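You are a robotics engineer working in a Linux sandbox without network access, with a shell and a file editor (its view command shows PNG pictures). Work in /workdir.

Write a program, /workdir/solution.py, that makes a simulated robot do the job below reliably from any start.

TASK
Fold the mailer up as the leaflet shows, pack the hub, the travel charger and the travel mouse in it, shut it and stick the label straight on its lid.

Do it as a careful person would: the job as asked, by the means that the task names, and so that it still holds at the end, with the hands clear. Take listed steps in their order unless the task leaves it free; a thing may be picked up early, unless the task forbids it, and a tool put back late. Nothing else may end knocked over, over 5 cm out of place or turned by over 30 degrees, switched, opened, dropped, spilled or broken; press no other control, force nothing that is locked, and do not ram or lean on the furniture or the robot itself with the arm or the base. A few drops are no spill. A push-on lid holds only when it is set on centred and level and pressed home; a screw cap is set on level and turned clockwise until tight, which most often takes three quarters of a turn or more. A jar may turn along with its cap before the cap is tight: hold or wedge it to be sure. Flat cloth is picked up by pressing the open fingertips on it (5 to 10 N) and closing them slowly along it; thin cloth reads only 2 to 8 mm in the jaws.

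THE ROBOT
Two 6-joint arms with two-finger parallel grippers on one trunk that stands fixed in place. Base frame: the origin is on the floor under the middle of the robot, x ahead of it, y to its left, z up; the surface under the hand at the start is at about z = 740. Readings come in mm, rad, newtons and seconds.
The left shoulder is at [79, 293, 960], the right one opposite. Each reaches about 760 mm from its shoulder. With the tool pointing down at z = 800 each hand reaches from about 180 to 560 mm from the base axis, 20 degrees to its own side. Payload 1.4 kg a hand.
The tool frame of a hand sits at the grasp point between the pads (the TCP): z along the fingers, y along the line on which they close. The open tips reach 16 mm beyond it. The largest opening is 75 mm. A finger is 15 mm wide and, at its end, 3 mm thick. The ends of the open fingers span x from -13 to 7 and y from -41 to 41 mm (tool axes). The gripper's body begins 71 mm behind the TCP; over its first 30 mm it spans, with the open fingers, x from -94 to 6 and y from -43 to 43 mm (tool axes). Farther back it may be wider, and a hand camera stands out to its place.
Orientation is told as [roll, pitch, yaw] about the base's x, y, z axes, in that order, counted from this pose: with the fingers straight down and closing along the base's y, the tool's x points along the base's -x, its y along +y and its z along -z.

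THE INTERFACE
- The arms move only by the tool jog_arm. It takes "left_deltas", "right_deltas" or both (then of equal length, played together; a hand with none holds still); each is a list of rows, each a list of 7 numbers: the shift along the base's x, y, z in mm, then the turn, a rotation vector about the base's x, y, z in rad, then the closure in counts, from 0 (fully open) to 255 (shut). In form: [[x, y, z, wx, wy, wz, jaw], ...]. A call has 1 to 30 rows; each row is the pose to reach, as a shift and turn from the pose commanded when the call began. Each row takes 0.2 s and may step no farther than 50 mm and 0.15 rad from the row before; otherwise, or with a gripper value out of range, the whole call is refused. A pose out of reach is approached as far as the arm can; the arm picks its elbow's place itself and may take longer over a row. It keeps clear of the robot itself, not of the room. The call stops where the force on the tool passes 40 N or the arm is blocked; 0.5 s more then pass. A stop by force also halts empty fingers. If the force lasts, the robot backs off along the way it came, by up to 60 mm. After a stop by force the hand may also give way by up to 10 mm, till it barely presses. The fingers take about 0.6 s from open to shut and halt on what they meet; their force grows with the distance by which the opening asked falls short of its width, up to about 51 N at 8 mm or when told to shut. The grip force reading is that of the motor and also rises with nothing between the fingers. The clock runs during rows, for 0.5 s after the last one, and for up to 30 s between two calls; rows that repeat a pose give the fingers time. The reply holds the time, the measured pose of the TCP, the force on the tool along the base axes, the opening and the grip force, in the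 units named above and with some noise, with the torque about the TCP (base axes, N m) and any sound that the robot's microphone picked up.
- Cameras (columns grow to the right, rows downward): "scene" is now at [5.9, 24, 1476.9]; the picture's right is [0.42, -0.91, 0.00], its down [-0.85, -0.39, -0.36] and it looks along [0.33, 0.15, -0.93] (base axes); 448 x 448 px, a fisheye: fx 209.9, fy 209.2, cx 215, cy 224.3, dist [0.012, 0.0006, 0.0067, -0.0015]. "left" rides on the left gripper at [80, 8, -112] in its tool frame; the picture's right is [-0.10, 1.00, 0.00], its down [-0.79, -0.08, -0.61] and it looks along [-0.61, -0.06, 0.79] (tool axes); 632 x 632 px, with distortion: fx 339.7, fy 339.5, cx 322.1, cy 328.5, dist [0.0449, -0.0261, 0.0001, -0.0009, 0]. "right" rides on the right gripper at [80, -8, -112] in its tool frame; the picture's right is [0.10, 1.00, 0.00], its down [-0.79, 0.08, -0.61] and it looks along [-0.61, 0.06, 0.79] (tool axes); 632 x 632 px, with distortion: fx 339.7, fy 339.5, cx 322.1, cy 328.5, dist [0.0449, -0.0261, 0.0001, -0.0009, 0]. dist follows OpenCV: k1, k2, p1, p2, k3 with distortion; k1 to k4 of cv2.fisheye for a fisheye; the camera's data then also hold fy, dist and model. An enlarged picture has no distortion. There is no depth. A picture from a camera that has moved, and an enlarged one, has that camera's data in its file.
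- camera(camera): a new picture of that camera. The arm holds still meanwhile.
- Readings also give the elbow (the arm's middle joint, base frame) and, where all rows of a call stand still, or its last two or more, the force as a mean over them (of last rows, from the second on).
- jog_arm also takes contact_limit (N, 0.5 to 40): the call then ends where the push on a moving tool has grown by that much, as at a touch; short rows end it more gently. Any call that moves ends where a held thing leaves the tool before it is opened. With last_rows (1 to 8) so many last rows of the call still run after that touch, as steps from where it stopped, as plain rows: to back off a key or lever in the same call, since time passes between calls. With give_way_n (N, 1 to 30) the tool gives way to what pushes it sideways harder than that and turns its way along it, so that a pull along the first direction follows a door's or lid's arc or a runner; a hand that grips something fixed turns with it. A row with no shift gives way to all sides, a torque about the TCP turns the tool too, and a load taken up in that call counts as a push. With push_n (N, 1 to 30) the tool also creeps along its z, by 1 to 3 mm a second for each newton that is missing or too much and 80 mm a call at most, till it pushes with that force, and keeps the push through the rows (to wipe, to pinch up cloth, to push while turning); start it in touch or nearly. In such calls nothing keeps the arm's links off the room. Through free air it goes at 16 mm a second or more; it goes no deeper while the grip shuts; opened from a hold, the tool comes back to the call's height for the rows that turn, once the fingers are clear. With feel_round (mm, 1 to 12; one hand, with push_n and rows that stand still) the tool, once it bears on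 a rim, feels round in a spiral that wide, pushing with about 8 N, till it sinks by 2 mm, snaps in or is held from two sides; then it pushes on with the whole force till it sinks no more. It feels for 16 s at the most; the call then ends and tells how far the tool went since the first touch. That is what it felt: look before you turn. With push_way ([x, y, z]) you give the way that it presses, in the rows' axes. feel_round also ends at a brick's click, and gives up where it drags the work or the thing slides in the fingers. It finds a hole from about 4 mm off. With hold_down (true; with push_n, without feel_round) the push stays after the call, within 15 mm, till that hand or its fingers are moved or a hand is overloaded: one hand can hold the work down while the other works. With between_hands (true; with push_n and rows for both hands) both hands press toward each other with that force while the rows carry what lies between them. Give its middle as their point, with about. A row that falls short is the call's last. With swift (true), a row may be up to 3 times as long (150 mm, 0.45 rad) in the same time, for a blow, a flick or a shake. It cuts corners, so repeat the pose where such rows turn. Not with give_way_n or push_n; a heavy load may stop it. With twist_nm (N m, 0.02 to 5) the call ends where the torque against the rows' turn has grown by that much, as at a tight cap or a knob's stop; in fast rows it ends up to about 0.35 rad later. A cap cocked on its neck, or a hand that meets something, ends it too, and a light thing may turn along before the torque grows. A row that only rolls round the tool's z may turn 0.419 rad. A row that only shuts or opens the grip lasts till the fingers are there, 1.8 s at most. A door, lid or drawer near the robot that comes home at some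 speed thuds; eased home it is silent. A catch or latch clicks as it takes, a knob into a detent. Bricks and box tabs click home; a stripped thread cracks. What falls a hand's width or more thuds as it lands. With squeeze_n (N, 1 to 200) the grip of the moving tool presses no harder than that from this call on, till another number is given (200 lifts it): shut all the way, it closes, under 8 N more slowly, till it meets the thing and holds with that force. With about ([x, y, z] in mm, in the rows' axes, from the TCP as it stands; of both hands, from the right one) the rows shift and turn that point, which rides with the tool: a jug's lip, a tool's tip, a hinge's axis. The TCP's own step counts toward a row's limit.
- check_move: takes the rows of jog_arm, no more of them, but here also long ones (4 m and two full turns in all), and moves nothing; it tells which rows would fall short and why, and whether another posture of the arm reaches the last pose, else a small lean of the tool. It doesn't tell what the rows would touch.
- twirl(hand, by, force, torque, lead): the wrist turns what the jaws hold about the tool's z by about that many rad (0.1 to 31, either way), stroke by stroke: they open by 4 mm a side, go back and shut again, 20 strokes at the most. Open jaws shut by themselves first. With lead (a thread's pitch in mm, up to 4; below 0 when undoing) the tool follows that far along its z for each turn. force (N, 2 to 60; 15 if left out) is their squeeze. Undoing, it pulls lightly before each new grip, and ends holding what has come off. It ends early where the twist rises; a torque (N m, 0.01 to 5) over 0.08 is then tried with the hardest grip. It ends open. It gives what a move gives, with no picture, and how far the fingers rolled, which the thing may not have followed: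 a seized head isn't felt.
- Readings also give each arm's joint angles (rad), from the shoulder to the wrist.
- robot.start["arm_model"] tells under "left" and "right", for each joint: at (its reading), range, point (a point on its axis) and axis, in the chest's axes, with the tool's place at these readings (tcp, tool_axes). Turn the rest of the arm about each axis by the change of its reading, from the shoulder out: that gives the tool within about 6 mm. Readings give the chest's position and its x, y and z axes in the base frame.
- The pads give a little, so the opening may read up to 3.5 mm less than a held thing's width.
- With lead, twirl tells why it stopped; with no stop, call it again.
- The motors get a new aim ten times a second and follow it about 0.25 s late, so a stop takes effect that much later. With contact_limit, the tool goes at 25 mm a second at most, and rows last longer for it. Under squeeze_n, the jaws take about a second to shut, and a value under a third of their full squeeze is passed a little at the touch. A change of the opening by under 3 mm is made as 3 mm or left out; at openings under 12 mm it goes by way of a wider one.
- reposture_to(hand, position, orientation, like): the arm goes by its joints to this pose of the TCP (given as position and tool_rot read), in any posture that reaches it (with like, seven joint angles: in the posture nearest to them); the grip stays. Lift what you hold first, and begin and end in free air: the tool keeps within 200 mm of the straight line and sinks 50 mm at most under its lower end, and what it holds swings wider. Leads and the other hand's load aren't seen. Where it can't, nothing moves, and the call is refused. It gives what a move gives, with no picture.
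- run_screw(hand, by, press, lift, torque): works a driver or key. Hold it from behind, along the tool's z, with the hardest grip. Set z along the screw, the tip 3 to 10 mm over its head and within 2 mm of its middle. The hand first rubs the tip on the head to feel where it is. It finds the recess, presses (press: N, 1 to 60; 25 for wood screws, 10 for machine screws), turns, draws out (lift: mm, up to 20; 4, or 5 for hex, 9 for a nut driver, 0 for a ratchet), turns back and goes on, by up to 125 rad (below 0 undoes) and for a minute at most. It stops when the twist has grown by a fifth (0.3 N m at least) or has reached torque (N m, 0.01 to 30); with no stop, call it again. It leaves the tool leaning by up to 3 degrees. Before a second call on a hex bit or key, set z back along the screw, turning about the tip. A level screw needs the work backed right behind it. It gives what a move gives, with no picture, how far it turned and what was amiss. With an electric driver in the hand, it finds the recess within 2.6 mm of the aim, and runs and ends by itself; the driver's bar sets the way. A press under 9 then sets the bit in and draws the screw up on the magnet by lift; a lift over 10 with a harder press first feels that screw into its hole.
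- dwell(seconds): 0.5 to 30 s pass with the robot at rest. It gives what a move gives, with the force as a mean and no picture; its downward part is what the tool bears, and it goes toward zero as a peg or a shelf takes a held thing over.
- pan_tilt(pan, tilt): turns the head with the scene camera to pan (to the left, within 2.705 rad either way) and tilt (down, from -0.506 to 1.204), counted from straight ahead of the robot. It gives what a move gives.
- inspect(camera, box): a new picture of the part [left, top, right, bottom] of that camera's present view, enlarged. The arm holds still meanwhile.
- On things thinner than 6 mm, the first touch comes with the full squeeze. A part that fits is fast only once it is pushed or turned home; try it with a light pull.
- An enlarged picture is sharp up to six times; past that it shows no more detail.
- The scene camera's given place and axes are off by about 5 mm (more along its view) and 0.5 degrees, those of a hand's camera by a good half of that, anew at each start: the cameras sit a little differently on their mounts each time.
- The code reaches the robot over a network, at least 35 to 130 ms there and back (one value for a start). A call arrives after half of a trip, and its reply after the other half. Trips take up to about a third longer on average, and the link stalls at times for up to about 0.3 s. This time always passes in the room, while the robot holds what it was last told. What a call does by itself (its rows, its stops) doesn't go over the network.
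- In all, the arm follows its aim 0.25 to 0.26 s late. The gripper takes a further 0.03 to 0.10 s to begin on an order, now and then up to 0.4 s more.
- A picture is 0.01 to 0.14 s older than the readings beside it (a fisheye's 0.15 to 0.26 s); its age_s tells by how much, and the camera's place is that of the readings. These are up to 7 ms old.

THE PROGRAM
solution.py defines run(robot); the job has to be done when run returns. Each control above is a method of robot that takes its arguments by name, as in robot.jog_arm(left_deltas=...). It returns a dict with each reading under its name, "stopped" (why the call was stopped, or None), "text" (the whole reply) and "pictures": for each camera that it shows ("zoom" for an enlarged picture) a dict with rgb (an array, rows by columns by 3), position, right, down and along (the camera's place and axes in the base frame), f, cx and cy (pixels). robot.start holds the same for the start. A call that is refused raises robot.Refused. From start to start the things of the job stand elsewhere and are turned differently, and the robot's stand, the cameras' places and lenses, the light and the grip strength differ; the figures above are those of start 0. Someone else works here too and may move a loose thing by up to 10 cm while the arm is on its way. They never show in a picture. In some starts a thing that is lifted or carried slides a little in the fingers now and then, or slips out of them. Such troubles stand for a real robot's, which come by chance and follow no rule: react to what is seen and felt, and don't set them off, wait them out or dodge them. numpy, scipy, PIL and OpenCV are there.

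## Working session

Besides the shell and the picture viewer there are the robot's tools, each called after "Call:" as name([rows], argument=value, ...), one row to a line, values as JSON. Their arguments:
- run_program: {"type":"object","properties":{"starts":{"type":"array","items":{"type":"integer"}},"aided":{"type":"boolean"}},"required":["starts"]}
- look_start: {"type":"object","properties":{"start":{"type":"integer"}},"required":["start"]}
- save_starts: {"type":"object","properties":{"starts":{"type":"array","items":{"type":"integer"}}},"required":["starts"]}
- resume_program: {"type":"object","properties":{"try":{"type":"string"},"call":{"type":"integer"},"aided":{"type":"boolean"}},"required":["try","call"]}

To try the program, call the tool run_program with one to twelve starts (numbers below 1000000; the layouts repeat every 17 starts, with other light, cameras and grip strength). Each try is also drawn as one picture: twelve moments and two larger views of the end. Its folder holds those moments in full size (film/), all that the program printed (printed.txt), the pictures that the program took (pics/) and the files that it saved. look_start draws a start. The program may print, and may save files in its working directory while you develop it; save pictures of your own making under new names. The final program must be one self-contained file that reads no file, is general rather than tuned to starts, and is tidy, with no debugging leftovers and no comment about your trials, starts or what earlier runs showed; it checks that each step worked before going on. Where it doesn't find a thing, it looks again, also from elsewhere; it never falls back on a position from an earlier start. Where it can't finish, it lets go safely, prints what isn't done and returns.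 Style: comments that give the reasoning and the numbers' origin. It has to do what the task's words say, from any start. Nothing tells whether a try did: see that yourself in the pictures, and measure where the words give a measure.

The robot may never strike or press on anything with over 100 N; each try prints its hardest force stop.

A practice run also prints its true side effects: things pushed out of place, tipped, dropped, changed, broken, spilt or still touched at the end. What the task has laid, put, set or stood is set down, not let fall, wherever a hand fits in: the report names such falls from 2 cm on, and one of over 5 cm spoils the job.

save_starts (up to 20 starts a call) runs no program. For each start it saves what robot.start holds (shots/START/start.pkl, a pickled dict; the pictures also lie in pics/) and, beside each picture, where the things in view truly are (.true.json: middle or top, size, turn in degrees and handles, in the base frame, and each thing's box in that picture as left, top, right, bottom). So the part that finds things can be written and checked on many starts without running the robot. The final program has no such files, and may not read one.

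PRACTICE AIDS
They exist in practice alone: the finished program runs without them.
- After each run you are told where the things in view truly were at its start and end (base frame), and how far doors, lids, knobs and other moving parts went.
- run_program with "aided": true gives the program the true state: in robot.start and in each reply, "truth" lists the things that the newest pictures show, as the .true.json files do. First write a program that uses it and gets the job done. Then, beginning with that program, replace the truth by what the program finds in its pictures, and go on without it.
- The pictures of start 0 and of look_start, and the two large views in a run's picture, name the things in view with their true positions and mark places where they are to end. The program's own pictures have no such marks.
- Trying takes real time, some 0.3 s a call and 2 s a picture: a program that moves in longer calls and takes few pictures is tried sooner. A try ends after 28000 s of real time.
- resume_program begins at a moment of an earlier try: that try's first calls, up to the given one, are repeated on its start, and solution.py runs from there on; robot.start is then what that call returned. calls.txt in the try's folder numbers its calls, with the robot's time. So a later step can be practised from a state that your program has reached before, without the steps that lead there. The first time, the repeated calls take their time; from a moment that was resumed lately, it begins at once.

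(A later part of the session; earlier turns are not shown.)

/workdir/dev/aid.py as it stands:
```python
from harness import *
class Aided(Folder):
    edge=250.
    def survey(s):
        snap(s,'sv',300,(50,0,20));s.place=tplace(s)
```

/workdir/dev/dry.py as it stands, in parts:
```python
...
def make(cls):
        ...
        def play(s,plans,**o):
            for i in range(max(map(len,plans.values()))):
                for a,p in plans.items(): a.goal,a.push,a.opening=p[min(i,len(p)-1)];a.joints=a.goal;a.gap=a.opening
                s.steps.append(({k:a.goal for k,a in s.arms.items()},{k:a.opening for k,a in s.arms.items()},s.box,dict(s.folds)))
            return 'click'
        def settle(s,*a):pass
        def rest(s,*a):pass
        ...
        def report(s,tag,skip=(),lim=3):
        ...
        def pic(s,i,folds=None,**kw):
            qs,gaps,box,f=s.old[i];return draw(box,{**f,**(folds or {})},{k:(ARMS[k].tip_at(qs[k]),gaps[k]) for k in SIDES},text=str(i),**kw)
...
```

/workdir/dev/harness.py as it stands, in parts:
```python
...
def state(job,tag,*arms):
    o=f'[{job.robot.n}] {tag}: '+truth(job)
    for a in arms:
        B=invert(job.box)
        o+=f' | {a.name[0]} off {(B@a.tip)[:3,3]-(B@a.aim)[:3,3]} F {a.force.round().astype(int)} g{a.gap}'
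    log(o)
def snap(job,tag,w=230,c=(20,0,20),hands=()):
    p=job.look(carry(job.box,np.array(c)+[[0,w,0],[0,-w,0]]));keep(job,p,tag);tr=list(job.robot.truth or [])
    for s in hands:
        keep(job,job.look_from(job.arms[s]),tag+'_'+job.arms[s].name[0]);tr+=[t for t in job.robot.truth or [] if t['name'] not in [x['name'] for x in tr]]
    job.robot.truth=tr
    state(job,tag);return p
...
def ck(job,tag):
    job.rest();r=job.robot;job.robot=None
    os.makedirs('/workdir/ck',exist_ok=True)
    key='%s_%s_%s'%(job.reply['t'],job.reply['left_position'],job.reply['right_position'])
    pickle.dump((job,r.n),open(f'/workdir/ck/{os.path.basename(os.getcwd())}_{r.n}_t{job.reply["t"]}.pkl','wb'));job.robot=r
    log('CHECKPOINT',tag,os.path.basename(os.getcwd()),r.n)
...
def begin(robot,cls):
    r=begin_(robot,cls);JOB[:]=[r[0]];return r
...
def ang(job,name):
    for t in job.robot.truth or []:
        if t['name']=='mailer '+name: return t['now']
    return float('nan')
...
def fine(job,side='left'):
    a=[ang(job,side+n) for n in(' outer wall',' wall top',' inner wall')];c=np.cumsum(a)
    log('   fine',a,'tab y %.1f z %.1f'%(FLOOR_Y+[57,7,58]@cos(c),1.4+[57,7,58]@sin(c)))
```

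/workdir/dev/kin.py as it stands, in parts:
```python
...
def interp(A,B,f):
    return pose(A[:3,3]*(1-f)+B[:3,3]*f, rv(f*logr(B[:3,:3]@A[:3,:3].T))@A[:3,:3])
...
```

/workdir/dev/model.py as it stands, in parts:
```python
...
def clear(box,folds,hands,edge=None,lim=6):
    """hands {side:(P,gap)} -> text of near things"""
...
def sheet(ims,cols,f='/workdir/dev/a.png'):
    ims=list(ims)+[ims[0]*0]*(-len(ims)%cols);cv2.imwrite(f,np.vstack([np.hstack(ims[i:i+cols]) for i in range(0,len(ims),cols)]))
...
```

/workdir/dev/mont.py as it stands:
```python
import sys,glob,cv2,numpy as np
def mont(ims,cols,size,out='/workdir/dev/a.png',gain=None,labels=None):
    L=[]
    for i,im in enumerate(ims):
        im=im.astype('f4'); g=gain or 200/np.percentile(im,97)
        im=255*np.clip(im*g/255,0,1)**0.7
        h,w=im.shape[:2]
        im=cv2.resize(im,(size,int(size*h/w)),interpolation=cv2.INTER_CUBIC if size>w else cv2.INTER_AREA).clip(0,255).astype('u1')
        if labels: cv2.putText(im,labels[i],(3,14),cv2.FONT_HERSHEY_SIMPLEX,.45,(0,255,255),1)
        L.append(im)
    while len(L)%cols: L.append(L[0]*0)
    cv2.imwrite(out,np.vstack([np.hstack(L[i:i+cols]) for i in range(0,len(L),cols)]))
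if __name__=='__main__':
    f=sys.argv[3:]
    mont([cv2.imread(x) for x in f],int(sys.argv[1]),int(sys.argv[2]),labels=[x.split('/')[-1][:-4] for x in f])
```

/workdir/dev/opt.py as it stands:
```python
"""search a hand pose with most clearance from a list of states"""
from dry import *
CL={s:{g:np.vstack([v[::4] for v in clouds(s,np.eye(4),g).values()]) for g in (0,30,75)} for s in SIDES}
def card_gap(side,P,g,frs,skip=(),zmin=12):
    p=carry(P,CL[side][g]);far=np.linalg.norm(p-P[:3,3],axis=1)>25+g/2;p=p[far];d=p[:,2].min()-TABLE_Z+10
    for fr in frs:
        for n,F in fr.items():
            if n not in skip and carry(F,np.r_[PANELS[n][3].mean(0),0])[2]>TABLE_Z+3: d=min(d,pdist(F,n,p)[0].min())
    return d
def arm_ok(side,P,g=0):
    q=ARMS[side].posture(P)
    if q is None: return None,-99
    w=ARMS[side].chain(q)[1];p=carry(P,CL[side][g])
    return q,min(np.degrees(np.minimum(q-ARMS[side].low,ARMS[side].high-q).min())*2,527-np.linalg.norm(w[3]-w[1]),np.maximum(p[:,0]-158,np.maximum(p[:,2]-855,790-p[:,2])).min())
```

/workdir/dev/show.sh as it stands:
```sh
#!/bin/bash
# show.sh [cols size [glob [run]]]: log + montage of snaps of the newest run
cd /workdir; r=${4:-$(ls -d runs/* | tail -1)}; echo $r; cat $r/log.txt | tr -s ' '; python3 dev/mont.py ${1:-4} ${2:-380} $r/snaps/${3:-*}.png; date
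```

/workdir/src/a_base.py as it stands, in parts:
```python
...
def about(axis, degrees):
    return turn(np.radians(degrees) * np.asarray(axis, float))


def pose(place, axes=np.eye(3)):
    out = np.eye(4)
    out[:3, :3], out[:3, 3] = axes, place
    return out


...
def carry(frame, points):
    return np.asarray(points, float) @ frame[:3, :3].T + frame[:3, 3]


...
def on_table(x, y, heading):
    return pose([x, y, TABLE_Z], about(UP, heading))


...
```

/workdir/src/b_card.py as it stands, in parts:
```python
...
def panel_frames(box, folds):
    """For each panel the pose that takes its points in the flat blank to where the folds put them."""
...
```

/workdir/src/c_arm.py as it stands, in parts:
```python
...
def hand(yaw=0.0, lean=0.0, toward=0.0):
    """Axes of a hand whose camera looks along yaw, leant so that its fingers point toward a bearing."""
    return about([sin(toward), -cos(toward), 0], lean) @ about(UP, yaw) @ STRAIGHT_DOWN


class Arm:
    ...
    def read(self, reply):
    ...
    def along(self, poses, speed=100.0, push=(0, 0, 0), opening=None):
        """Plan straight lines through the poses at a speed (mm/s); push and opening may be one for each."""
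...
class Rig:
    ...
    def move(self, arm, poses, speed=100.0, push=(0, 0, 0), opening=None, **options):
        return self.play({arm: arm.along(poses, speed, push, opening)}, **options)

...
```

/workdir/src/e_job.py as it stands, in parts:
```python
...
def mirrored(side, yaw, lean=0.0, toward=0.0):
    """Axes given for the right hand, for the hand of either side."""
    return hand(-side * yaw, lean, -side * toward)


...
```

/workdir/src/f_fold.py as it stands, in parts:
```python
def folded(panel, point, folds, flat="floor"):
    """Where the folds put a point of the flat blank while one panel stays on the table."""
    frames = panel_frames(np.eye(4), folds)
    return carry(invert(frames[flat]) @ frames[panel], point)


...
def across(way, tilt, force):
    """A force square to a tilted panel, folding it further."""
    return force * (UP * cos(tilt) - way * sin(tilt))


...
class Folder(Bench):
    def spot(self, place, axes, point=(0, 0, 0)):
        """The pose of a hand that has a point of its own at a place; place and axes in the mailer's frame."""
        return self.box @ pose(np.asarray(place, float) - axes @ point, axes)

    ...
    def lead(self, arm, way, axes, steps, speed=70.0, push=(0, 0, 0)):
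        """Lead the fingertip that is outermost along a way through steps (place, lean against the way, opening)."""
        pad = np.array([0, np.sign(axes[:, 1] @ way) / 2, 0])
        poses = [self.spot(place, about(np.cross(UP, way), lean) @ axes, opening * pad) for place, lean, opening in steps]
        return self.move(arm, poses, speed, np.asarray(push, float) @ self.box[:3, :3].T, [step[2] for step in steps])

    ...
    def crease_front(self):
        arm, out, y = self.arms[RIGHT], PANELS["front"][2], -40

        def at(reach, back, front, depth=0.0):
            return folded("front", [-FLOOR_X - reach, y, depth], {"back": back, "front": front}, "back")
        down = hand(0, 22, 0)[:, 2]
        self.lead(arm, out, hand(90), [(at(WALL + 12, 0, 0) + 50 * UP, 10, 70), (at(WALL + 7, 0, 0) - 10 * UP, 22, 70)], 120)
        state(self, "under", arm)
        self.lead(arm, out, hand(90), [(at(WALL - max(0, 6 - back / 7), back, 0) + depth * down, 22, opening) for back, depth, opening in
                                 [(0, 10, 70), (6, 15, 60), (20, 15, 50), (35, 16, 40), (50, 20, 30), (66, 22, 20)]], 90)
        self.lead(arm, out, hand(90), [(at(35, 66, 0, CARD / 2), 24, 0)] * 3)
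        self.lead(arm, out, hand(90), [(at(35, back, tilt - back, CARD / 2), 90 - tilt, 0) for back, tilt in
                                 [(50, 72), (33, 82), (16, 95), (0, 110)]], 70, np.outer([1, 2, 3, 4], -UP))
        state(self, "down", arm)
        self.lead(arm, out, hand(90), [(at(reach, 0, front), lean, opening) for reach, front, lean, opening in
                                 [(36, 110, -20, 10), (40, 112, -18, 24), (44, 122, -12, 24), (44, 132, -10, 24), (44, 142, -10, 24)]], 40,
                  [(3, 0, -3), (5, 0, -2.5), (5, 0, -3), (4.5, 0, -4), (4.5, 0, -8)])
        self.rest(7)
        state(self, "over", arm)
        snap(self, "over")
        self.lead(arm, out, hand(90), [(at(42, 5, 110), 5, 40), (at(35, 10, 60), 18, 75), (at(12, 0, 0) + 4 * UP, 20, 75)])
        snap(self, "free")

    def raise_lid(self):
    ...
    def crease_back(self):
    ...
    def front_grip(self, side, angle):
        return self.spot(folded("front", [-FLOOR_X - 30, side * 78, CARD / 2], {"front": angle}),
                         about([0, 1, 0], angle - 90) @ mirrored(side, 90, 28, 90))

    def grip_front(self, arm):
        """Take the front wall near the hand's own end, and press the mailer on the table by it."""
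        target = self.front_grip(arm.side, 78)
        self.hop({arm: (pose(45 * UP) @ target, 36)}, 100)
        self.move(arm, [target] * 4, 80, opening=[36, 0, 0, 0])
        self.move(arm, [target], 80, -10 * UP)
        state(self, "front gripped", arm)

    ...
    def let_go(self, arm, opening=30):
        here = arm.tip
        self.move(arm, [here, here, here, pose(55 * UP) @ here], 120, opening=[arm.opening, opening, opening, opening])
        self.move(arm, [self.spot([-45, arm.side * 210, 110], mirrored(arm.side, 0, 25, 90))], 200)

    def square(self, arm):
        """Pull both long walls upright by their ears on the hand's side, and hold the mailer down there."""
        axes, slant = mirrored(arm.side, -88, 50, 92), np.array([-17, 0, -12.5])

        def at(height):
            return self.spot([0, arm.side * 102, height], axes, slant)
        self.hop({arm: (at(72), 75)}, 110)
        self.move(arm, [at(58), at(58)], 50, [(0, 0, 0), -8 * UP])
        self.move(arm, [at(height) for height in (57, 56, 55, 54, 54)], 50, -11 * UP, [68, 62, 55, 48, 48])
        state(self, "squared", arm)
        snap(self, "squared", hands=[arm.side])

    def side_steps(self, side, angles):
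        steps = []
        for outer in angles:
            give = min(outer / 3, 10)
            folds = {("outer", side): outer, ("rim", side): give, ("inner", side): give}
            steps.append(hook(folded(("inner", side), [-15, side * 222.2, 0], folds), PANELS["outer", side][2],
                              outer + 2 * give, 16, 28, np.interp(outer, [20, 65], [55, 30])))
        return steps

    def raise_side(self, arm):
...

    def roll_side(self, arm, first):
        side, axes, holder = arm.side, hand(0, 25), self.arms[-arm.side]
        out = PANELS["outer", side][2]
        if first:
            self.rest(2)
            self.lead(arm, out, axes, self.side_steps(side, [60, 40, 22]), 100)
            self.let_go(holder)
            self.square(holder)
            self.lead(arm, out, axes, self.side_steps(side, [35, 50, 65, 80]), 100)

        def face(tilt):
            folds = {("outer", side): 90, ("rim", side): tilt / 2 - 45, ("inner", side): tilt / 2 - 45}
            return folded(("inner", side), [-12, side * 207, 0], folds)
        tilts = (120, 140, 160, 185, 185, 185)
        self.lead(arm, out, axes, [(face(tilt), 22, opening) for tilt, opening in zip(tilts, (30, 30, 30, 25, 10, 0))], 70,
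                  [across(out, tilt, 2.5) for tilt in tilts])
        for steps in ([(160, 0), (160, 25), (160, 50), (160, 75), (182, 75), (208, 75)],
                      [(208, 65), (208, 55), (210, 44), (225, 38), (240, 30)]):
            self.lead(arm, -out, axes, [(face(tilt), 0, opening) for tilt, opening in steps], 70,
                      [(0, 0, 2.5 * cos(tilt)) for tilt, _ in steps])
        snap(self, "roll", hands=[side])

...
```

View /workdir/dev/a.png

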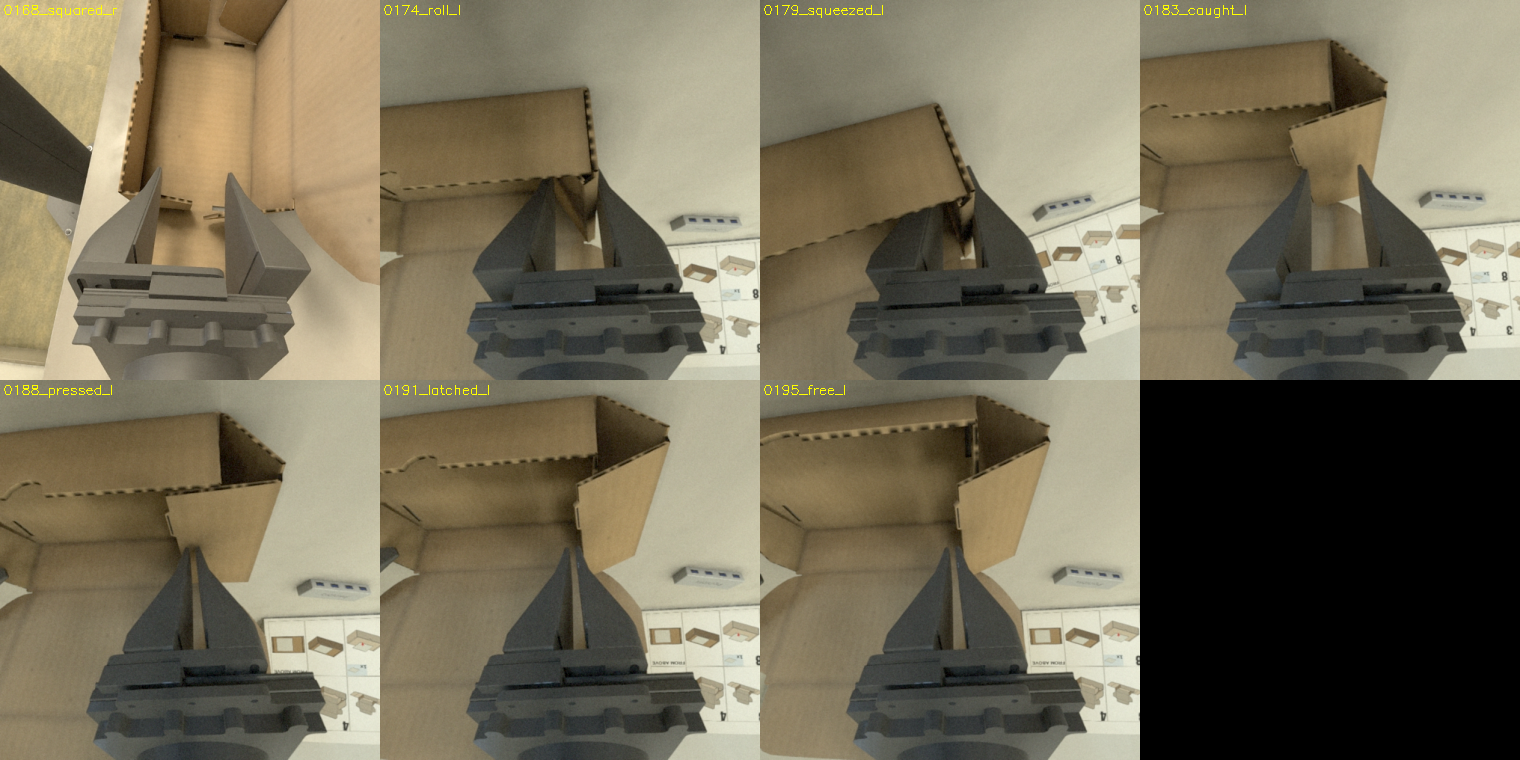

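```bash
cd /workdir
cat > dev/t10.py <<'E'
from opt import *
import itertools
box=on_table(350,0,0)
base={'front':85,'back':85,'lid':8,**{(e,s):90 for e in('front ear','back ear') for s in SIDES},('outer',-1):90,('rim',-1):90,('inner',-1):90,('outer',1):90,('rim',1):70,('inner',1):108}
fr=panel_frames(box,base)
def P(pl,ax): return box@pose(pl,ax)
def Qcage(lean,g): 
    ax=about([1,0,0],lean)@hand(0,25);return P(np.array([-12,80,22])+ax[:,1]*g/2,ax)
Qs={l:cKDTree(carry(Qcage(l,30),CL[1][30])) for l in (0,-10,-20)}
res=[]
for yaw,lean,tw,x in itertools.product((-45,-30,-15,0,15,30,45,60),(25,32,40,48,55),(30,45,60,75,90),(-25,-10,5,20)):
    ax=hand(yaw,lean,tw);a,b=P([x,66,5],ax),P([x,92,12],ax)
    c=min(card_gap(RIGHT,p,0,[fr],skip=[('inner',1),('rim',1),('front ear',1),('back ear',1),('outer',1)]) for p in(a,b))
    if c<6: continue
    w=card_gap(RIGHT,b,0,[fr]);pts=carry(a,CL[-1][0]);pts=pts[pts[:,2]>TABLE_Z+45]
    q={l:round(T.query(pts)[0].min()) for l,T in Qs.items()}
    res.append((min(c,q[-10]-3,w+4),yaw,lean,tw,x,round(c),round(w),q,round(arm_ok(RIGHT,b)[1])))
for r in sorted(res,key=lambda r:-r[0])[:14]: print(r)
E
cd dev; time python3 t10.py
```

```text
(np.float64(8.760948391810338), 0, 55, 45, 5, 9, 8, {0: 8, -10: 18, -20: 26}, 28)
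(np.float64(8.573768818973464), 0, 55, 60, -10, 9, 10, {0: 21, -10: 28, -20: 33}, 28)
(np.float64(7.572688417042638), -15, 55, 60, -10, 8, 8, {0: 20, -10: 27, -20: 32}, 25)
(np.float64(7.176427486578927), -15, 48, 45, 5, 7, 6, {0: 6, -10: 16, -20: 21}, 29)
(np.float64(7.137390585608795), 0, 48, 45, 5, 7, 6, {0: 2, -10: 12, -20: 21}, 31)
(np.float64(7.045870507938684), -15, 55, 45, 5, 7, 7, {0: 13, -10: 21, -20: 26}, 25)
(np.float64(6.781603426513424), 15, 48, 60, -10, 7, 6, {0: 2, -10: 19, -20: 24}, 39)
(np.float64(6.419866455758195), 15, 55, 75, -25, 6, 7, {0: 21, -10: 26, -20: 30}, 42)
(4, -30, 48, 30, 20, 7, 1, {0: 2, -10: 7, -20: 15}, 35)
(3, 15, 48, 45, 5, 9, 4, {0: 1, -10: 6, -20: 17}, 39)
(1, -15, 55, 30, 20, 9, 2, {0: 2, -10: 4, -20: 14}, 31)
(1, 0, 40, 45, -10, 9, 5, {0: 1, -10: 4, -20: 15}, 22)
(0, 0, 32, 60, -25, 10, 5, {0: 1, -10: 3, -20: 16}, 28)
(-1, -15, 40, 30, 5, 9, -1, {0: 1, -10: 2, -20: 8}, 25)
real	0m6.574s
user	0m6.348s
sys	0m0.242s
```

```bash
cd /workdir && python3 - <<'E'
s=open('src/f_fold.py').read()
a=s.index('    def square');b=s.index('    def side_steps')
open('dev/square.txt','w').write(s[a:b])
s=s[:a]+s[b:]
a=s.index('    def roll_side')
s=s[:a]+'''    def roll_side(self, arm):
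        side, axes = arm.side, hand(0, 25)
        out = PANELS["outer", side][2]

        def face(tilt):
            folds = {("outer", side): 90, ("rim", side): tilt / 2 - 45, ("inner", side): tilt / 2 - 45}
            return folded(("inner", side), [-8, side * 207, 0], folds)
        self.move(self.arms[-side], [self.front_grip(-side, 87)], 60, -10 * UP)
        tilts = (120, 140, 160, 185, 185, 185)
        self.lead(arm, out, axes, [(face(tilt), 22, opening) for tilt, opening in zip(tilts, (30, 30, 30, 25, 10, 0))], 70,
                  [across(out, tilt, 2.5) for tilt in tilts])
        steps = [(160, 0), (160, 25), (160, 50), (160, 75), (182, 75), (208, 75), (208, 65), (208, 55), (210, 44), (225, 38), (240, 30), (250, 24)]
        self.lead(arm, -out, axes, [(face(tilt), 0, opening) for tilt, opening in steps], 70,
                  [(0, 0, 2.5 * cos(tilt)) for tilt, _ in steps])
        snap(self, "roll", hands=[side])

    def latch_side(self, arm):
        side, helper = arm.side, self.arms[-arm.side]
        out, axes, opening = self.box[:3, 1] * side, mirrored(helper.side, 0, 55, 60), 14
        toe = np.array([0, helper.side * (opening / 2 + 3), 0])

        def foot(y, z):
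            return self.spot([-10, side * y, z], axes, toe)
        self.let_go(helper)
        self.move(helper, [foot(-40, 90), foot(30, 40), foot(55, 9)], 170, opening=opening)
        self.settle(helper)
        self.move(helper, [foot(66, 6), foot(66, CARD), foot(66, CARD)], 50, [(0, 0, 0), (0, 0, 0), -10 * UP])
        snap(self, "foot", hands=SIDES);state(self, "", helper);fine(self, arm.name)
        rim = self.spot([-5, side * 97, 62], mirrored(side, -70, 46, 110), [-17, 0, -12.5])
        self.move(arm, [pose(55 * UP) @ arm.aim, pose(30 * UP + 30 * out) @ rim, pose(10 * UP) @ rim], 150, opening=[arm.opening, 0, 0])
        self.settle(arm)
        self.move(arm, [rim] * 2, 30, [(0, 0, 0), -18 * UP])
        snap(self, "pressed", hands=SIDES);state(self, "", arm);fine(self, arm.name)
        self.play({helper: helper.along([foot(66, 6), foot(84, 6), foot(84, 6)], 30, [0 * out, 3 * out, 9 * out]),
                   arm: arm.along([rim] * 5, 30, -18 * UP - np.outer([0, 1, 2, 3, 4], out))})
        self.rest()
        snap(self, "pushed", hands=SIDES);state(self, "", arm, helper);fine(self, arm.name)
        self.play({helper: helper.along([foot(70, 10), foot(30, 40), foot(-40, 90)], 150),
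                   arm: arm.along([arm.tip, pose(30 * UP) @ arm.tip], 80)})
        snap(self, "latched", hands=SIDES);fine(self, arm.name)
'''
open('src/f_fold.py','w').write(s)
E
cat > solution.py <<'E'
import sys;sys.path.insert(0,'/workdir/dev')
from aid import *
@safe
def run(robot):
    j,fresh=begin(robot,Aided);L,R=j.arms[LEFT],j.arms[RIGHT]
    j.roll_side(L);ck(j,'rolled');j.latch_side(L);ck(j,'latched')
E
echo "harness.fine=lambda *a:None" >> dev/dry.py
cat > dev/t11.py <<'E'
from dry import *
D=make(Folder);j=D((359,-30,0),{'front':83,'back':83,'lid':8,**{(e,s):90 for e in('front ear','back ear') for s in SIDES}});L,R=j.arms[1],j.arms[-1]
j.grip_front(R);j.raise_side(L);j.roll_side(L);j.report('roll')
j.folds.update({('outer',1):90,('rim',1):60,('inner',1):100})
j.latch_side(L);j.report('latch',lim=9)
n=len(j.old);sheet([j.pic(i,az=0,el=5) for i in (n-40,n-30,n-15)]+[j.pic(i,az=0,el=85) for i in (n-40,n-30,n-15)],3)
E
cd dev; python3 t11.py
```

```text
roll (85 steps): L/table=3@31 R/front=-25@53 R/RFear=0@54
latch (77 steps): ARMS=0@29 L/lid=-4@38 L/tuck=-1@38 L/LFear=4@0 L/LBear=6@0 L/Lwing=-12@41 L/Louter=1@0 L/Lrim=-1@52 L/Linner=-1@0 R/table=0@30 R/front=-25@0 R/LFear=-0@65 R/Louter=3@65 R/Linner=-27@65 R/RFear=1@0
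```

View /workdir/dev/a.png

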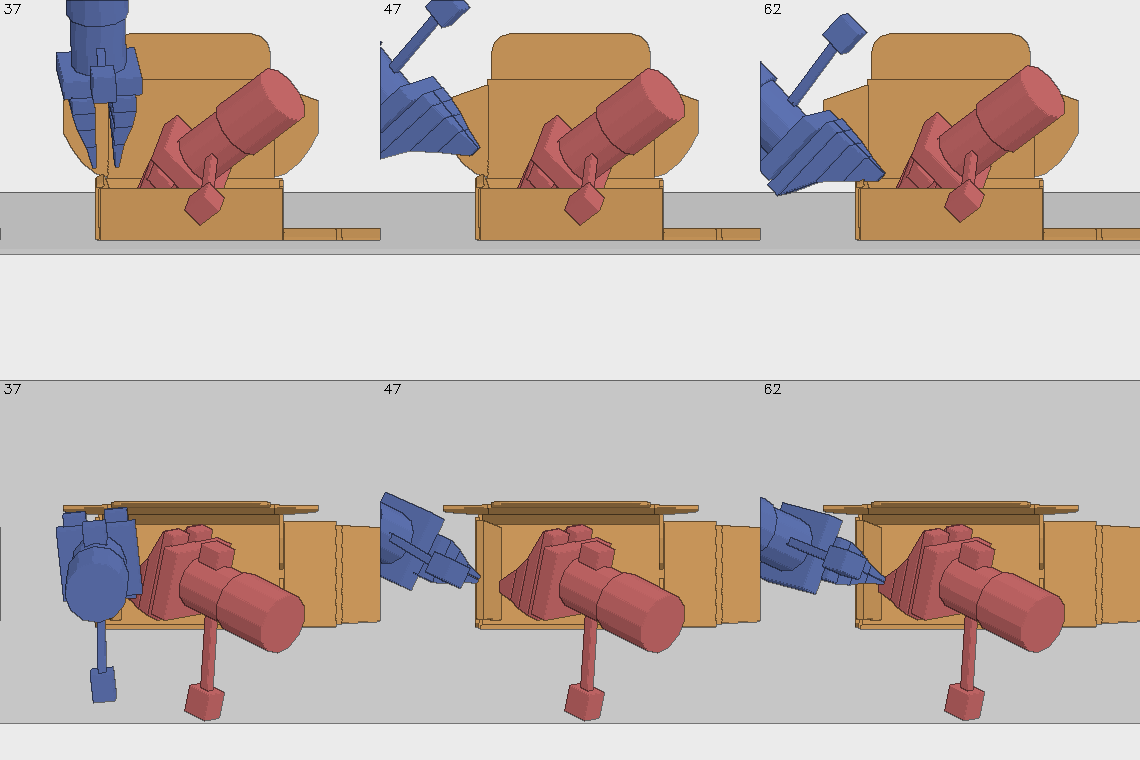

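```bash
cd /workdir && python3 - <<'E'
s=open('src/f_fold.py').read()
s=s.replace("[(face(tilt), 0, opening) for tilt, opening in steps]","[(face(tilt), np.interp(tilt, [210, 250], [0, -12]), opening) for tilt, opening in steps]")
s=s.replace("self.spot([-5, side * 97, 62]","self.spot([-12, side * 97, 62]")
s=s.replace("""        self.move(arm, [pose(55 * UP) @ arm.aim, pose(30 * UP + 30 * out) @ rim, pose(10 * UP) @ rim], 150, opening=[arm.opening, 0, 0])
""","""        clear = arm.aim @ pose([0, 0, -62])
        self.move(arm, [clear, pose(80 * out) @ clear, pose(30 * UP + 60 * out) @ rim, pose(10 * UP) @ rim], 170, opening=[arm.opening, 0, 0, 0])
""")
open('src/f_fold.py','w').write(s)
E
cd dev; python3 t11.py
```

```text
roll (87 steps): L/table=3@31 L/LFear=3@86 R/front=-25@53 R/RFear=0@54
latch (78 steps): ARMS=1@29 LPLATE=23@35 L/LFear=3@0 L/Louter=-0@0 L/Lrim=-1@53 L/Linner=-0@0 R/table=0@30 R/front=-25@0 R/LFear=-0@66 R/Louter=3@66 R/Linner=-27@66 R/RFear=1@0
```

```bash
cd /workdir && python3 - <<'E'
s=open('src/f_fold.py').read()
s=s.replace("[-8, side * 207, 0]","[-8, side * np.interp(tilt, [210, 250], [207, 199]), 0]")
s=s.replace("foot(66,","foot(64,").replace("(240, 30), (250, 24)","(240, 29), (250, 22)")
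open('src/f_fold.py','w').write(s)
E
cd dev; python3 t11.py
```

```text
roll (87 steps): L/table=3@31 R/front=-25@53 R/RFear=0@54
latch (78 steps): ARMS=3@66 LPLATE=26@34 L/LFear=4@0 L/Louter=0@0 L/Lrim=-1@52 L/Linner=-0@0 R/table=0@29 R/front=-25@0 R/LFear=-0@66 R/Louter=3@66 R/Linner=-27@66 R/RFear=1@0
```

Call:
resume_program(try="045_start1", call=158, aided=true)

```text
start 1: the program ran to its end; ended at 346 s after 34 calls; force stops 0; side effects: none; picture: runs/050_start1/film.png
truly, at the start (base frame, mm): mailer middle [419.0, 37.0, 741.0], turned -91.0 degrees; hub middle [558.0, 265.0, 748.0], turned -106.0 degrees; mailer inside top [423.0, 37.0, 743.0], turned -91.0 degrees; travel charger middle [346.0, -248.0, 751.0], turned -26.0 degrees; travel mouse middle [473.0, 427.0, 752.0], turned -119.0 degrees; label middle [657.0, -173.0, 815.0], turned -52.0 degrees; mailer right front ear middle [333.0, -86.0, 741.0], turned to -0.0 degrees (shut 90.0, open 0.0); mailer right wall top middle [416.0, -127.0, 741.0], turned to 0.0 degrees (shut 90.0, open 0.0); mailer right outer wall middle [417.0, -95.0, 741.0], turned to -0.0 degrees (shut 90.0, open 0.0); mailer right inner wall middle [416.0, -158.0, 741.0], turned to 0.0 degrees (shut 90.0, open 0.0); mailer left front ear middle [337.0, 163.0, 741.0], turned to -0.0 degrees (shut 90.0, open 0.0); mailer front wall middle [334.0, 39.0, 741.0], turned to 0.0 degrees (shut 90.0, open 0.0); mailer left outer wall middle [421.0, 169.0, 741.0], turned to -0.0 degrees (shut 90.0, open 0.0); mailer left wall top middle [421.0, 201.0, 741.0], turned to 0.0 degrees (shut 90.0, open 0.0); mailer left inner wall middle [421.0, 232.0, 741.0], turned to 0.0 degrees (shut 90.0, open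 0.0); mailer right back ear middle [500.0, -89.0, 741.0], turned to 0.0 degrees (shut 90.0, open 0.0)
truly, at the end (base frame, mm): mailer middle [359.0, -24.0, 741.0], turned -88.0 degrees; hub middle [558.0, 265.0, 748.0], turned -106.0 degrees; mailer inside top [363.0, -24.0, 743.0], turned -88.0 degrees; travel charger middle [345.0, -290.0, 751.0], turned 3.0 degrees; travel mouse middle [473.0, 427.0, 752.0], turned -119.0 degrees; label middle [657.0, -165.0, 815.0], turned -57.0 degrees; mailer left inner wall middle [356.0, 93.0, 809.0], turned to 66.4 degrees (shut 90.0, open 0.0); mailer left front ear middle [318.0, 75.0, 773.0], turned to 88.1 degrees (shut 90.0, open 0.0); mailer left wall top middle [355.0, 115.0, 789.0], turned to 27.2 degrees (shut 90.0, open 0.0); mailer left outer wall middle [355.0, 97.0, 764.0], turned to 51.3 degrees (shut 90.0, open 0.0); mailer left lid wing middle [424.0, 90.0, 854.0], turned to 0.2 degrees (shut 90.0, open 0.0); mailer right front ear middle [324.0, -125.0, 773.0], turned to 90.8 degrees (shut 90.0, open 0.0); mailer left back ear middle [393.0, 80.0, 772.0], turned to 82.9 degrees (shut 90.0, open 0.0); mailer lid middle [427.0, -22.0, 853.0], turned to 6.7 degrees (shut 90.0, open 0.0); mailer front wall middle [296.0, -26.0, 769.0], turned to 77.5 degrees (shut 90.0, open 0.0); mailer right lid wing middle [431.0, -135.0, 854.0], turned to 0.0 degrees (shut 90.0, open 0.0)
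truly, parts that move: mailer right front ear turns from 90 (shut) to 0 (open) degrees: -0 at the start, -0 to 91 on the way, 90.8 at the end; mailer right wall top turns from 90 (shut) to 0 (open) degrees: 0 at the start, 0 to 0.8 on the way, 0.6 at the end; mailer right outer wall turns from 90 (shut) to 0 (open) degrees: -0 at the start, -0 to 0.9 on the way, 0 at the end; mailer right inner wall turns from 90 (shut) to 0 (open) degrees: 0 at the start, 0 to 0.7 on the way, 0.7 at the end; mailer left front ear turns from 90 (shut) to 0 (open) degrees: -0 at the start, -0 to 89.5 on the way, 88.1 at the end; mailer front wall turns from 90 (shut) to 0 (open) degrees: 0 at the start, 0 to 86.9 on the way, 77.5 at the end; mailer left outer wall turns from 90 (shut) to 0 (open) degrees: -0 at the start, -0 to 89.7 on the way, 51.3 at the end; mailer left wall top turns from 90 (shut) to 0 (open) degrees: 0 at the start, 0 to 62 on the way, 27.2 at the end
```

```bash
cd /workdir && dev/show.sh 5 330
```

```text
runs/050_start1
RESUMED /workdir/ck/045_start1_158_t303.0.pkl 303.0
[163] roll: box 357,-29,741 h1 B~76 F=87 LBe=89 LFe=90 Li=117 Lo=90 Lt=33 RBe=80 RFe=91
CHECKPOINT rolled 050_start1 164
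 # 166 stopped in row 5 (left hand): the held thing left the tool; the commanded pose is now the measured one
[175] foot: box 359,-29,741 h1 B=80 F=80 LBe=90 LFe=90 Li=116 Lo=90 Lt=44 RBe=80 RFe=91 lid=7 tuck=1
[175] : box 359,-29,741 h1 B=80 F=80 LBe=90 LFe=90 Li=116 Lo=90 Lt=44 RBe=80 RFe=91 lid=7 tuck=1 | r off [-0.2 -1.9 -3.6] F [-4 -5 13] g13.0
 fine [89.7, 43.8, 116.0] tab y 78.4 z 9.1
[182] pressed: box 359,-28,741 h2 B=80 F=80 LBe=89 LFe=89 Li=103 Lo=89 Lt=53 RBe=80 lid=7 tuck=1
[182] : box 359,-28,741 h2 B=80 F=80 LBe=89 LFe=89 Li=103 Lo=89 Lt=53 RBe=80 lid=7 tuck=1 | l off [-0.5 1.6 -4.1] F [ 0 0 16] g0.0
 fine [88.9, 53.3, 103.1] tab y 74.5 z 10.0
[187] pushed: box 359,-23,741 h2 B=80 F=80 LBe=89 LFe=89 Li=110 Lo=89 Lt=58 RBe=80 lid=7 tuck=1
[187] : box 359,-23,741 h2 B=80 F=80 LBe=89 LFe=89 Li=110 Lo=89 Lt=58 RBe=80 lid=7 tuck=1 | l off [-0.5 1.9 -4.2] F [ 2 2 16] g0.0 | r off [ 4.7 -2.3 -1.7] F [ 2 -9 2] g13.0
 fine [89.4, 58.2, 110.2] tab y 85.6 z 5.5
[191] latched: box 359,-24,741 h2 B~81 F=78 LBe=83 LFe=88 Li=66 Lo=51 Lt=27 RFe=91 lid=7
 fine [51.3, 27.2, 66.4] tab y 92.8 z 86.1
CHECKPOINT latched 050_start1 192
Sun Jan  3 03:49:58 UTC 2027
```

View /workdir/dev/a.png

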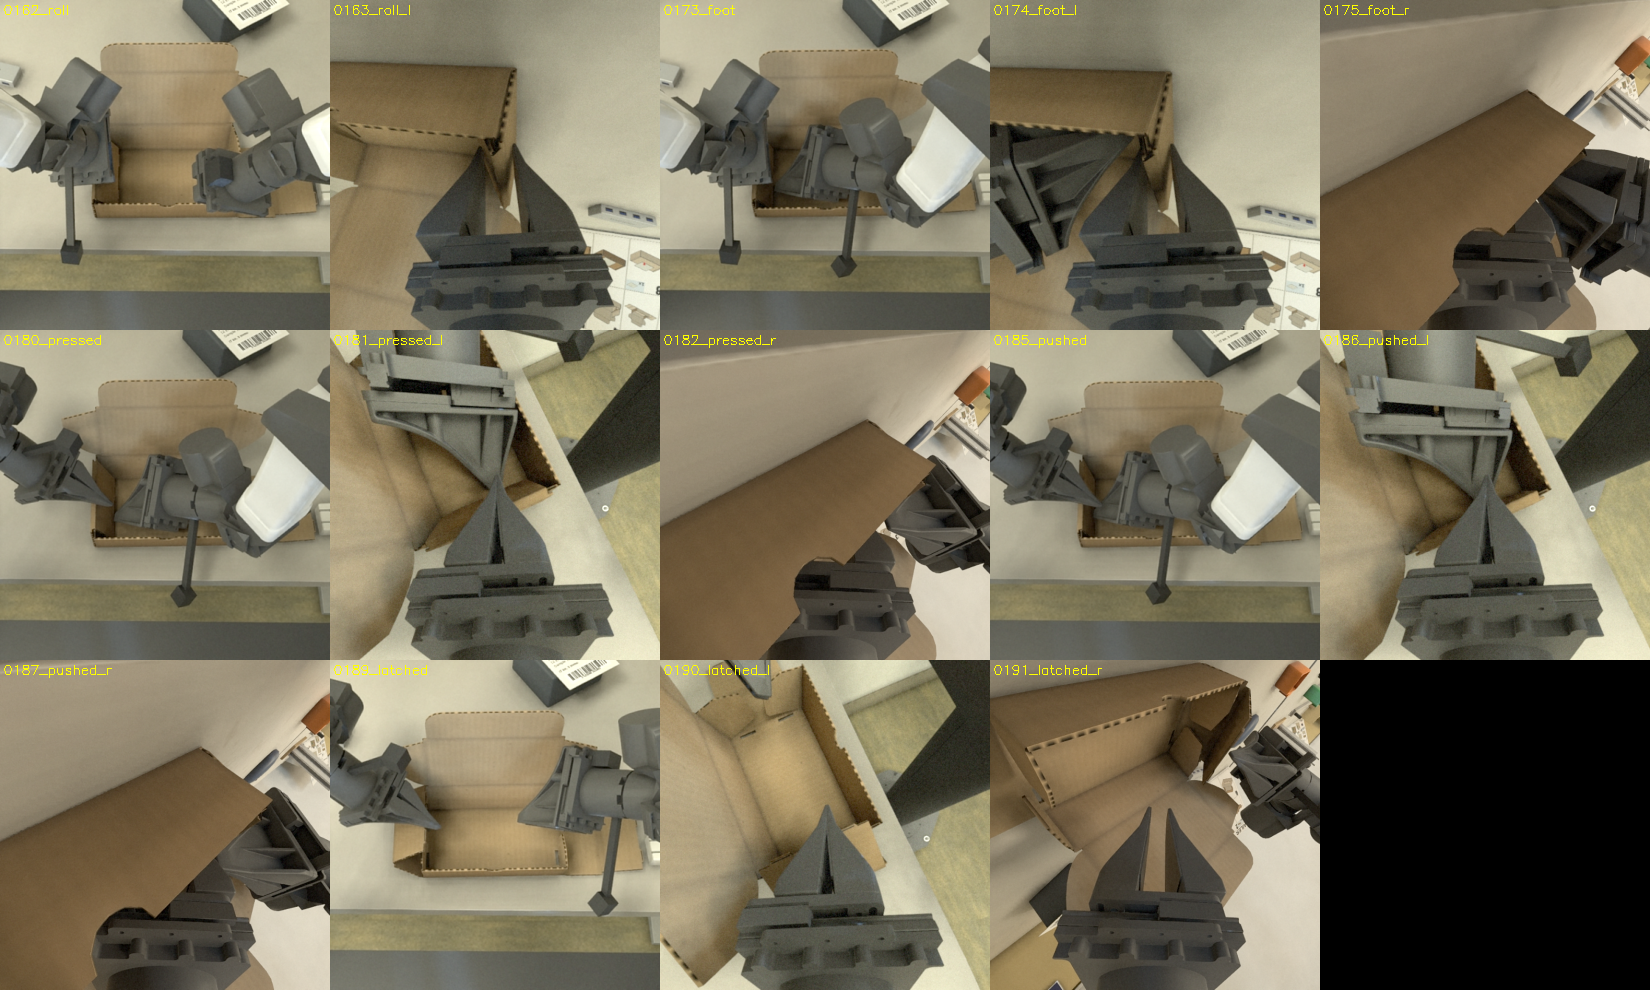

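```bash
cd /workdir
python3 - <<'E'
s=open('/workdir/src/f_fold.py').read()
open('/workdir/dev/latch2.txt','w').write(s[s.index('    def latch_side'):])
E
for r in 034 035 037; do echo == $r; cat runs/${r}_start1/log.txt | tr -s ' ' | cut -c1-200; done; cat runs/034_start1/solution.py | head -40
```

```text
== 034
RESUMED /workdir/ck/033_start1_75_t124.2.pkl 124.2
[76] under: box 352,-26,742 h0 | r off [-0.1 -0.7 0.1] F [0 1 1] g69.7
[78] up: box 382,-27,792 h0 TILT 62 B=61 F=6 Lo=1 Ro=1
[80] down: box 352,-27,741 h0 F=97 RFe=-1 | r off [-0.7 -0.8 -0.8] F [-2 0 6] g2.3
[81] down: box 352,-27,741 h0 F=97 RFe=-1
[83] over: box 352,-27,747 h0 TILT 5 B=5 F=94 Lo=1 RFe=-1 Ro=1 | r off [-26.4 -2.9 -1.2] F [-10 0 3] g22.9
[84] over: box 352,-27,747 h0 TILT 5 B=5 F=94 Lo=1 RFe=-1 Ro=1
[86] free: box 354,-27,756 h0 TILT 15 B=15 F=53 Lo=2 RFe=-1 Ro=2
CHECKPOINT front 034_start1 87
[89] c70: box 384,-27,793 h0 TILT 65 B=65 F=53 Lo=2 RFe=-1 Ro=2
 # 90 stopped in row 6 (right hand): the held thing left the tool; the commanded pose is now the measured one
EXC Stuck('a move ended early: stopped in row 6 (right hand): the held thing left the tool; the commanded pose is now the measured one') [('sol', 7), ('f_f', 132), ('f_f', 74), ('c_a', 209), ('c_a', 2
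== 035
RESUMED /workdir/ck/033_start1_75_t124.2.pkl 124.2
[76] under: box 352,-26,742 h0 | r off [-0.1 -0.7 0.1] F [0 1 1] g69.7
[79] down: box 352,-27,741 h0 F=109 Ro=2 | r off [-0.8 -2.2 0.6] F [-2 -1 5] g2.6
[81] over: box 352,-27,744 h0 TILT 2 B=2 F=132 | r off [-8.3 -2.2 -1.5] F [-6 0 3] g24.2
[82] over: box 352,-27,744 h0 TILT 2 B=2 F=132
[84] free: box 353,-27,750 h0 TILT 9 B=9 F=77 Lo=2 Ro=1
CHECKPOINT front 035_start1 85
[87] c70: box 384,-27,792 h0 TILT 64 B=64 F=77 Lo=2 Ro=2
[89] c85: box 386,-27,794 h0 TILT 67 B=66 F=94 Lo=2 Ro=1
[90] pressed: box 376,-27,788 h0 TILT 55 B=54 F=119 Lo=2 Ro=1 | r off [-35.5 -3.9 -8.3] F [-13 4 18] g56.4
[91] pressed: box 376,-27,788 h0 TILT 54 B=54 F=119 Lo=2 Ro=1
[92] alone: box 397,-30,786 h1 TILT 51 B=50 F=120 LFe=-1 Lo=1 Ro=1 | r off [-18.1 -4.6 -9.5] F [-4 0 6] g56.4
[94] over: box 399,-30,786 h1 TILT 52 B=52 F=147 LFe=-28 Lo=1 RFe=-28 Ro=2 | r off [-94.6 -8.8 7.8] F [-17 7 28] g56.2
[95] over: box 399,-30,786 h1 TILT 52 B=52 F=147 LFe=-28 Lo=1 RFe=-28 Ro=2
[97] c72: box 395,-28,787 h2 TILT 43 B=40 F=120 Lo=1 RFe=-13 Ro=1
[99] upright: box 383,-27,741 h2 B=30 F=83 LFe=-13 RFe=-13
CHECKPOINT back 035_start1 100
== 037
RESUMED /workdir/ck/036_start1_97_t171.8.pkl 171.8
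[99] hooked: box 352,-28,742 h0
[101] b90: box 352,-28,743 h0 TILT 1 lid=8
[104] over: box 352,-28,741 h0 LBe=-5 lid=19 tuck=1
[104] over: box 352,-28,741 h0 LBe=-5 lid=19 tuck=1 | r off [ 4.2 0.5 -0.6] F [1 0 2] g0.0
[106] free: box 352,-28,742 h0 LBe=-1 RBe=-1 lid=8 tuck=1
CHECKPOINT back 037_start1 107
import sys;sys.path.insert(0,'/workdir/dev')
from aid import *
@safe
def run(robot):
    j,fresh=begin(robot,Aided);L,R=j.arms[LEFT],j.arms[RIGHT]
    j.crease_front();ck(j,'front')
    if ang(j,'front wall')>40: j.crease_back();ck(j,'back')
```

```bash
cd /workdir && python3 - <<'E'
import pickle,glob,numpy as np
for f in sorted(glob.glob('runs/03[789]_start1/snaps/*.pkl')+glob.glob('runs/045_start1/snaps/01[2-5]*.pkl')):
    d=pickle.load(open(f,'rb'));o=[]
    for t in d['truth']:
        if t['name'].endswith('back ear'):
            a=np.array(t['axis'])*(1 if 'left' in t['name'] else -1);o.append('B~%.0f e%.0f'%(np.degrees(np.arctan2(a[2],a[0])),t['now']))
        if t['name'] in('mailer back wall','mailer lid'):o.append(t['name'][7:]+' %.1f'%t['now'])
        if t['name'].endswith('wing'):
            a=np.array(t['axis'])*(1 if 'left' in t['name'] else -1);o.append('B+l~%.0f'%np.degrees(np.arctan2(a[2],a[0])))
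    print(f[5:8],f.split('/')[-1][:-4],o)
E
```

```text
037 0099_hooked ['B+l~30', 'B~29 e0', 'lid 0.4', 'B~29 e0']
037 0101_b90 ['B+l~103', 'B~95 e0', 'lid 7.9', 'B+l~103', 'B~95 e0']
037 0104_over ['B+l~157', 'B~138 e-5', 'lid 18.6', 'B+l~157']
037 0106_free ['B~80 e-1', 'B+l~88', 'B+l~88', 'B~80 e-1', 'lid 7.6']
038 0117_ear over ['B~73 e137', 'back wall 73.3', 'B+l~81']
038 0119_ear ['B+l~81', 'B~73 e80']
038 0123_ear over ['B~73 e80']
038 0125_ear ['B~73 e80']
039 0129_under ['B~68 e80']
039 0132_propped ['B~73 e80', 'B+l~80']
039 0134_raised ['B+l~80', 'B~73 e86']
039 0137_flat ['B~74 e104', 'back wall 73.8']
039 0138_flat_r ['B~74 e104', 'back wall 73.8']
039 0140_240 ['B~74 e89', 'back wall 73.6']
039 0141_240_r ['B~74 e89', 'back wall 73.6']
039 0143_squeezed ['B~74 e89', 'back wall 74.1']
039 0144_squeezed_r ['B~74 e89', 'back wall 74.1']
039 0146_rolled ['B~74 e80', 'B+l~81']
039 0147_rolled_r ['B~74 e80', 'B+l~81']
045 0127_sv ['B~73 e80', 'B+l~81', 'B~73 e-1']
045 0136_sv ['B~73 e80', 'back wall 73.3']
045 0140_ear over ['B~74 e141', 'back wall 73.7', 'B+l~81', 'B~74 e80']
045 0142_ear ['B+l~81', 'B~74 e83', 'B~74 e80']
045 0146_ear over ['B~74 e83', 'B~74 e80', 'back wall 73.7']
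045 0148_ear ['B~74 e80', 'B~74 e83', 'B+l~81']
045 0152_under ['B~68 e80', 'B~68 e83']
045 0155_propped ['B~74 e83', 'B~74 e80', 'B+l~81']
045 0157_raised ['B+l~81', 'B~74 e86', 'B~74 e80']
```

```bash
cd /workdir
python3 - <<'E'
s=open('src/f_fold.py').read()
a=s.index('        self.rest(7)\n');b=s.index('        self.lead(arm, out, hand(90), [(at(42, 5, 110)')
s=s[:a]+'''        for front, push in [(144, (7, 0, -12)), (147, (9, 0, -18)), (149, (9, 0, -24))]:
            self.lead(arm, out, hand(90), [(at(44, 0, front), -10, 24)], 40, push)
            snap(self, "over");state(self, "over", arm)
            if ang(self, "front wall") > 148: break
        self.rest(9)
        snap(self, "over")
'''+s[b:]
open('src/f_fold.py','w').write(s)
E
cat > solution.py <<'E'
import sys;sys.path.insert(0,'/workdir/dev')
from aid import *
@safe
def run(robot):
    j,fresh=begin(robot,Aided);L,R=j.arms[LEFT],j.arms[RIGHT]
    j.crease_front();ck(j,'front');j.raise_lid();j.crease_back();j.rest(3);j.survey();ck(j,'back')
E
cat > dev/t10.py <<'E'
from opt import *
folds={'front':87,'back':87}
for lean in (45,50,55):
    o=[]
    for place in [(335,-45,0),(360,-45,0),(335,0,0),(360,0,0),(335,30,0),(335,60,0)]:
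        box=on_table(*place);m=[]
        for B in(72,87):
            ax=about([0,1,0],90-B)@hand(-90,lean,90)
            P=box@pose(folded('back',[FLOOR_X+41,-78,CARD/2],{'back':B}),ax)
            m.append(round(arm_ok(RIGHT,P,75)[1]))
        o.append(m)
    print(lean,o,clear(box,folds,{RIGHT:(P,3)},lim=14))
E
cd dev && python3 t10.py
```

```text
45 [[47, 46], [47, 46], [27, 24], [29, 26], [14, 11], [2, -99]] R:NOREACH; Rf+/back 0; Rf+/lid 0; Rf+/RBear 0; Rf+/Rwing 0; Rf-/back 0; Rf-/lid 0; Rf-/RBear 0; Rf-/Rwing 0; Rrail/Rwing 3; Rcam/tuck 7; Rstalk/Rwing 12
50 [[49, 49], [50, 49], [28, 25], [30, 27], [13, 11], [-99, -99]] R:NOREACH; Rf+/back 0; Rf+/lid 0; Rf+/RBear 0; Rf+/Rwing 0; Rf+/Rinner 12; Rf+/table 12; Rf-/back 0; Rf-/lid 0; Rf-/RBear 0; Rf-/Rwing 0; Rf-/Rinner 11; Rf-/table 14; Rrail/Rwing 10
55 [[52, 52], [52, 52], [28, 26], [30, 28], [11, 9], [-99, -99]] R:NOREACH; Rf+/back 0; Rf+/lid 0; Rf+/RBear 0; Rf+/Rwing 0; Rf+/Router 13; Rf+/Rrim 10; Rf+/Rinner 5; Rf+/table 3; Rf-/back 0; Rf-/lid 0; Rf-/RBear 0; Rf-/Rwing 0; Rf-/Router 14; Rf-/Rrim 10; Rf-/Rinner 1; Rf-/table 4
```

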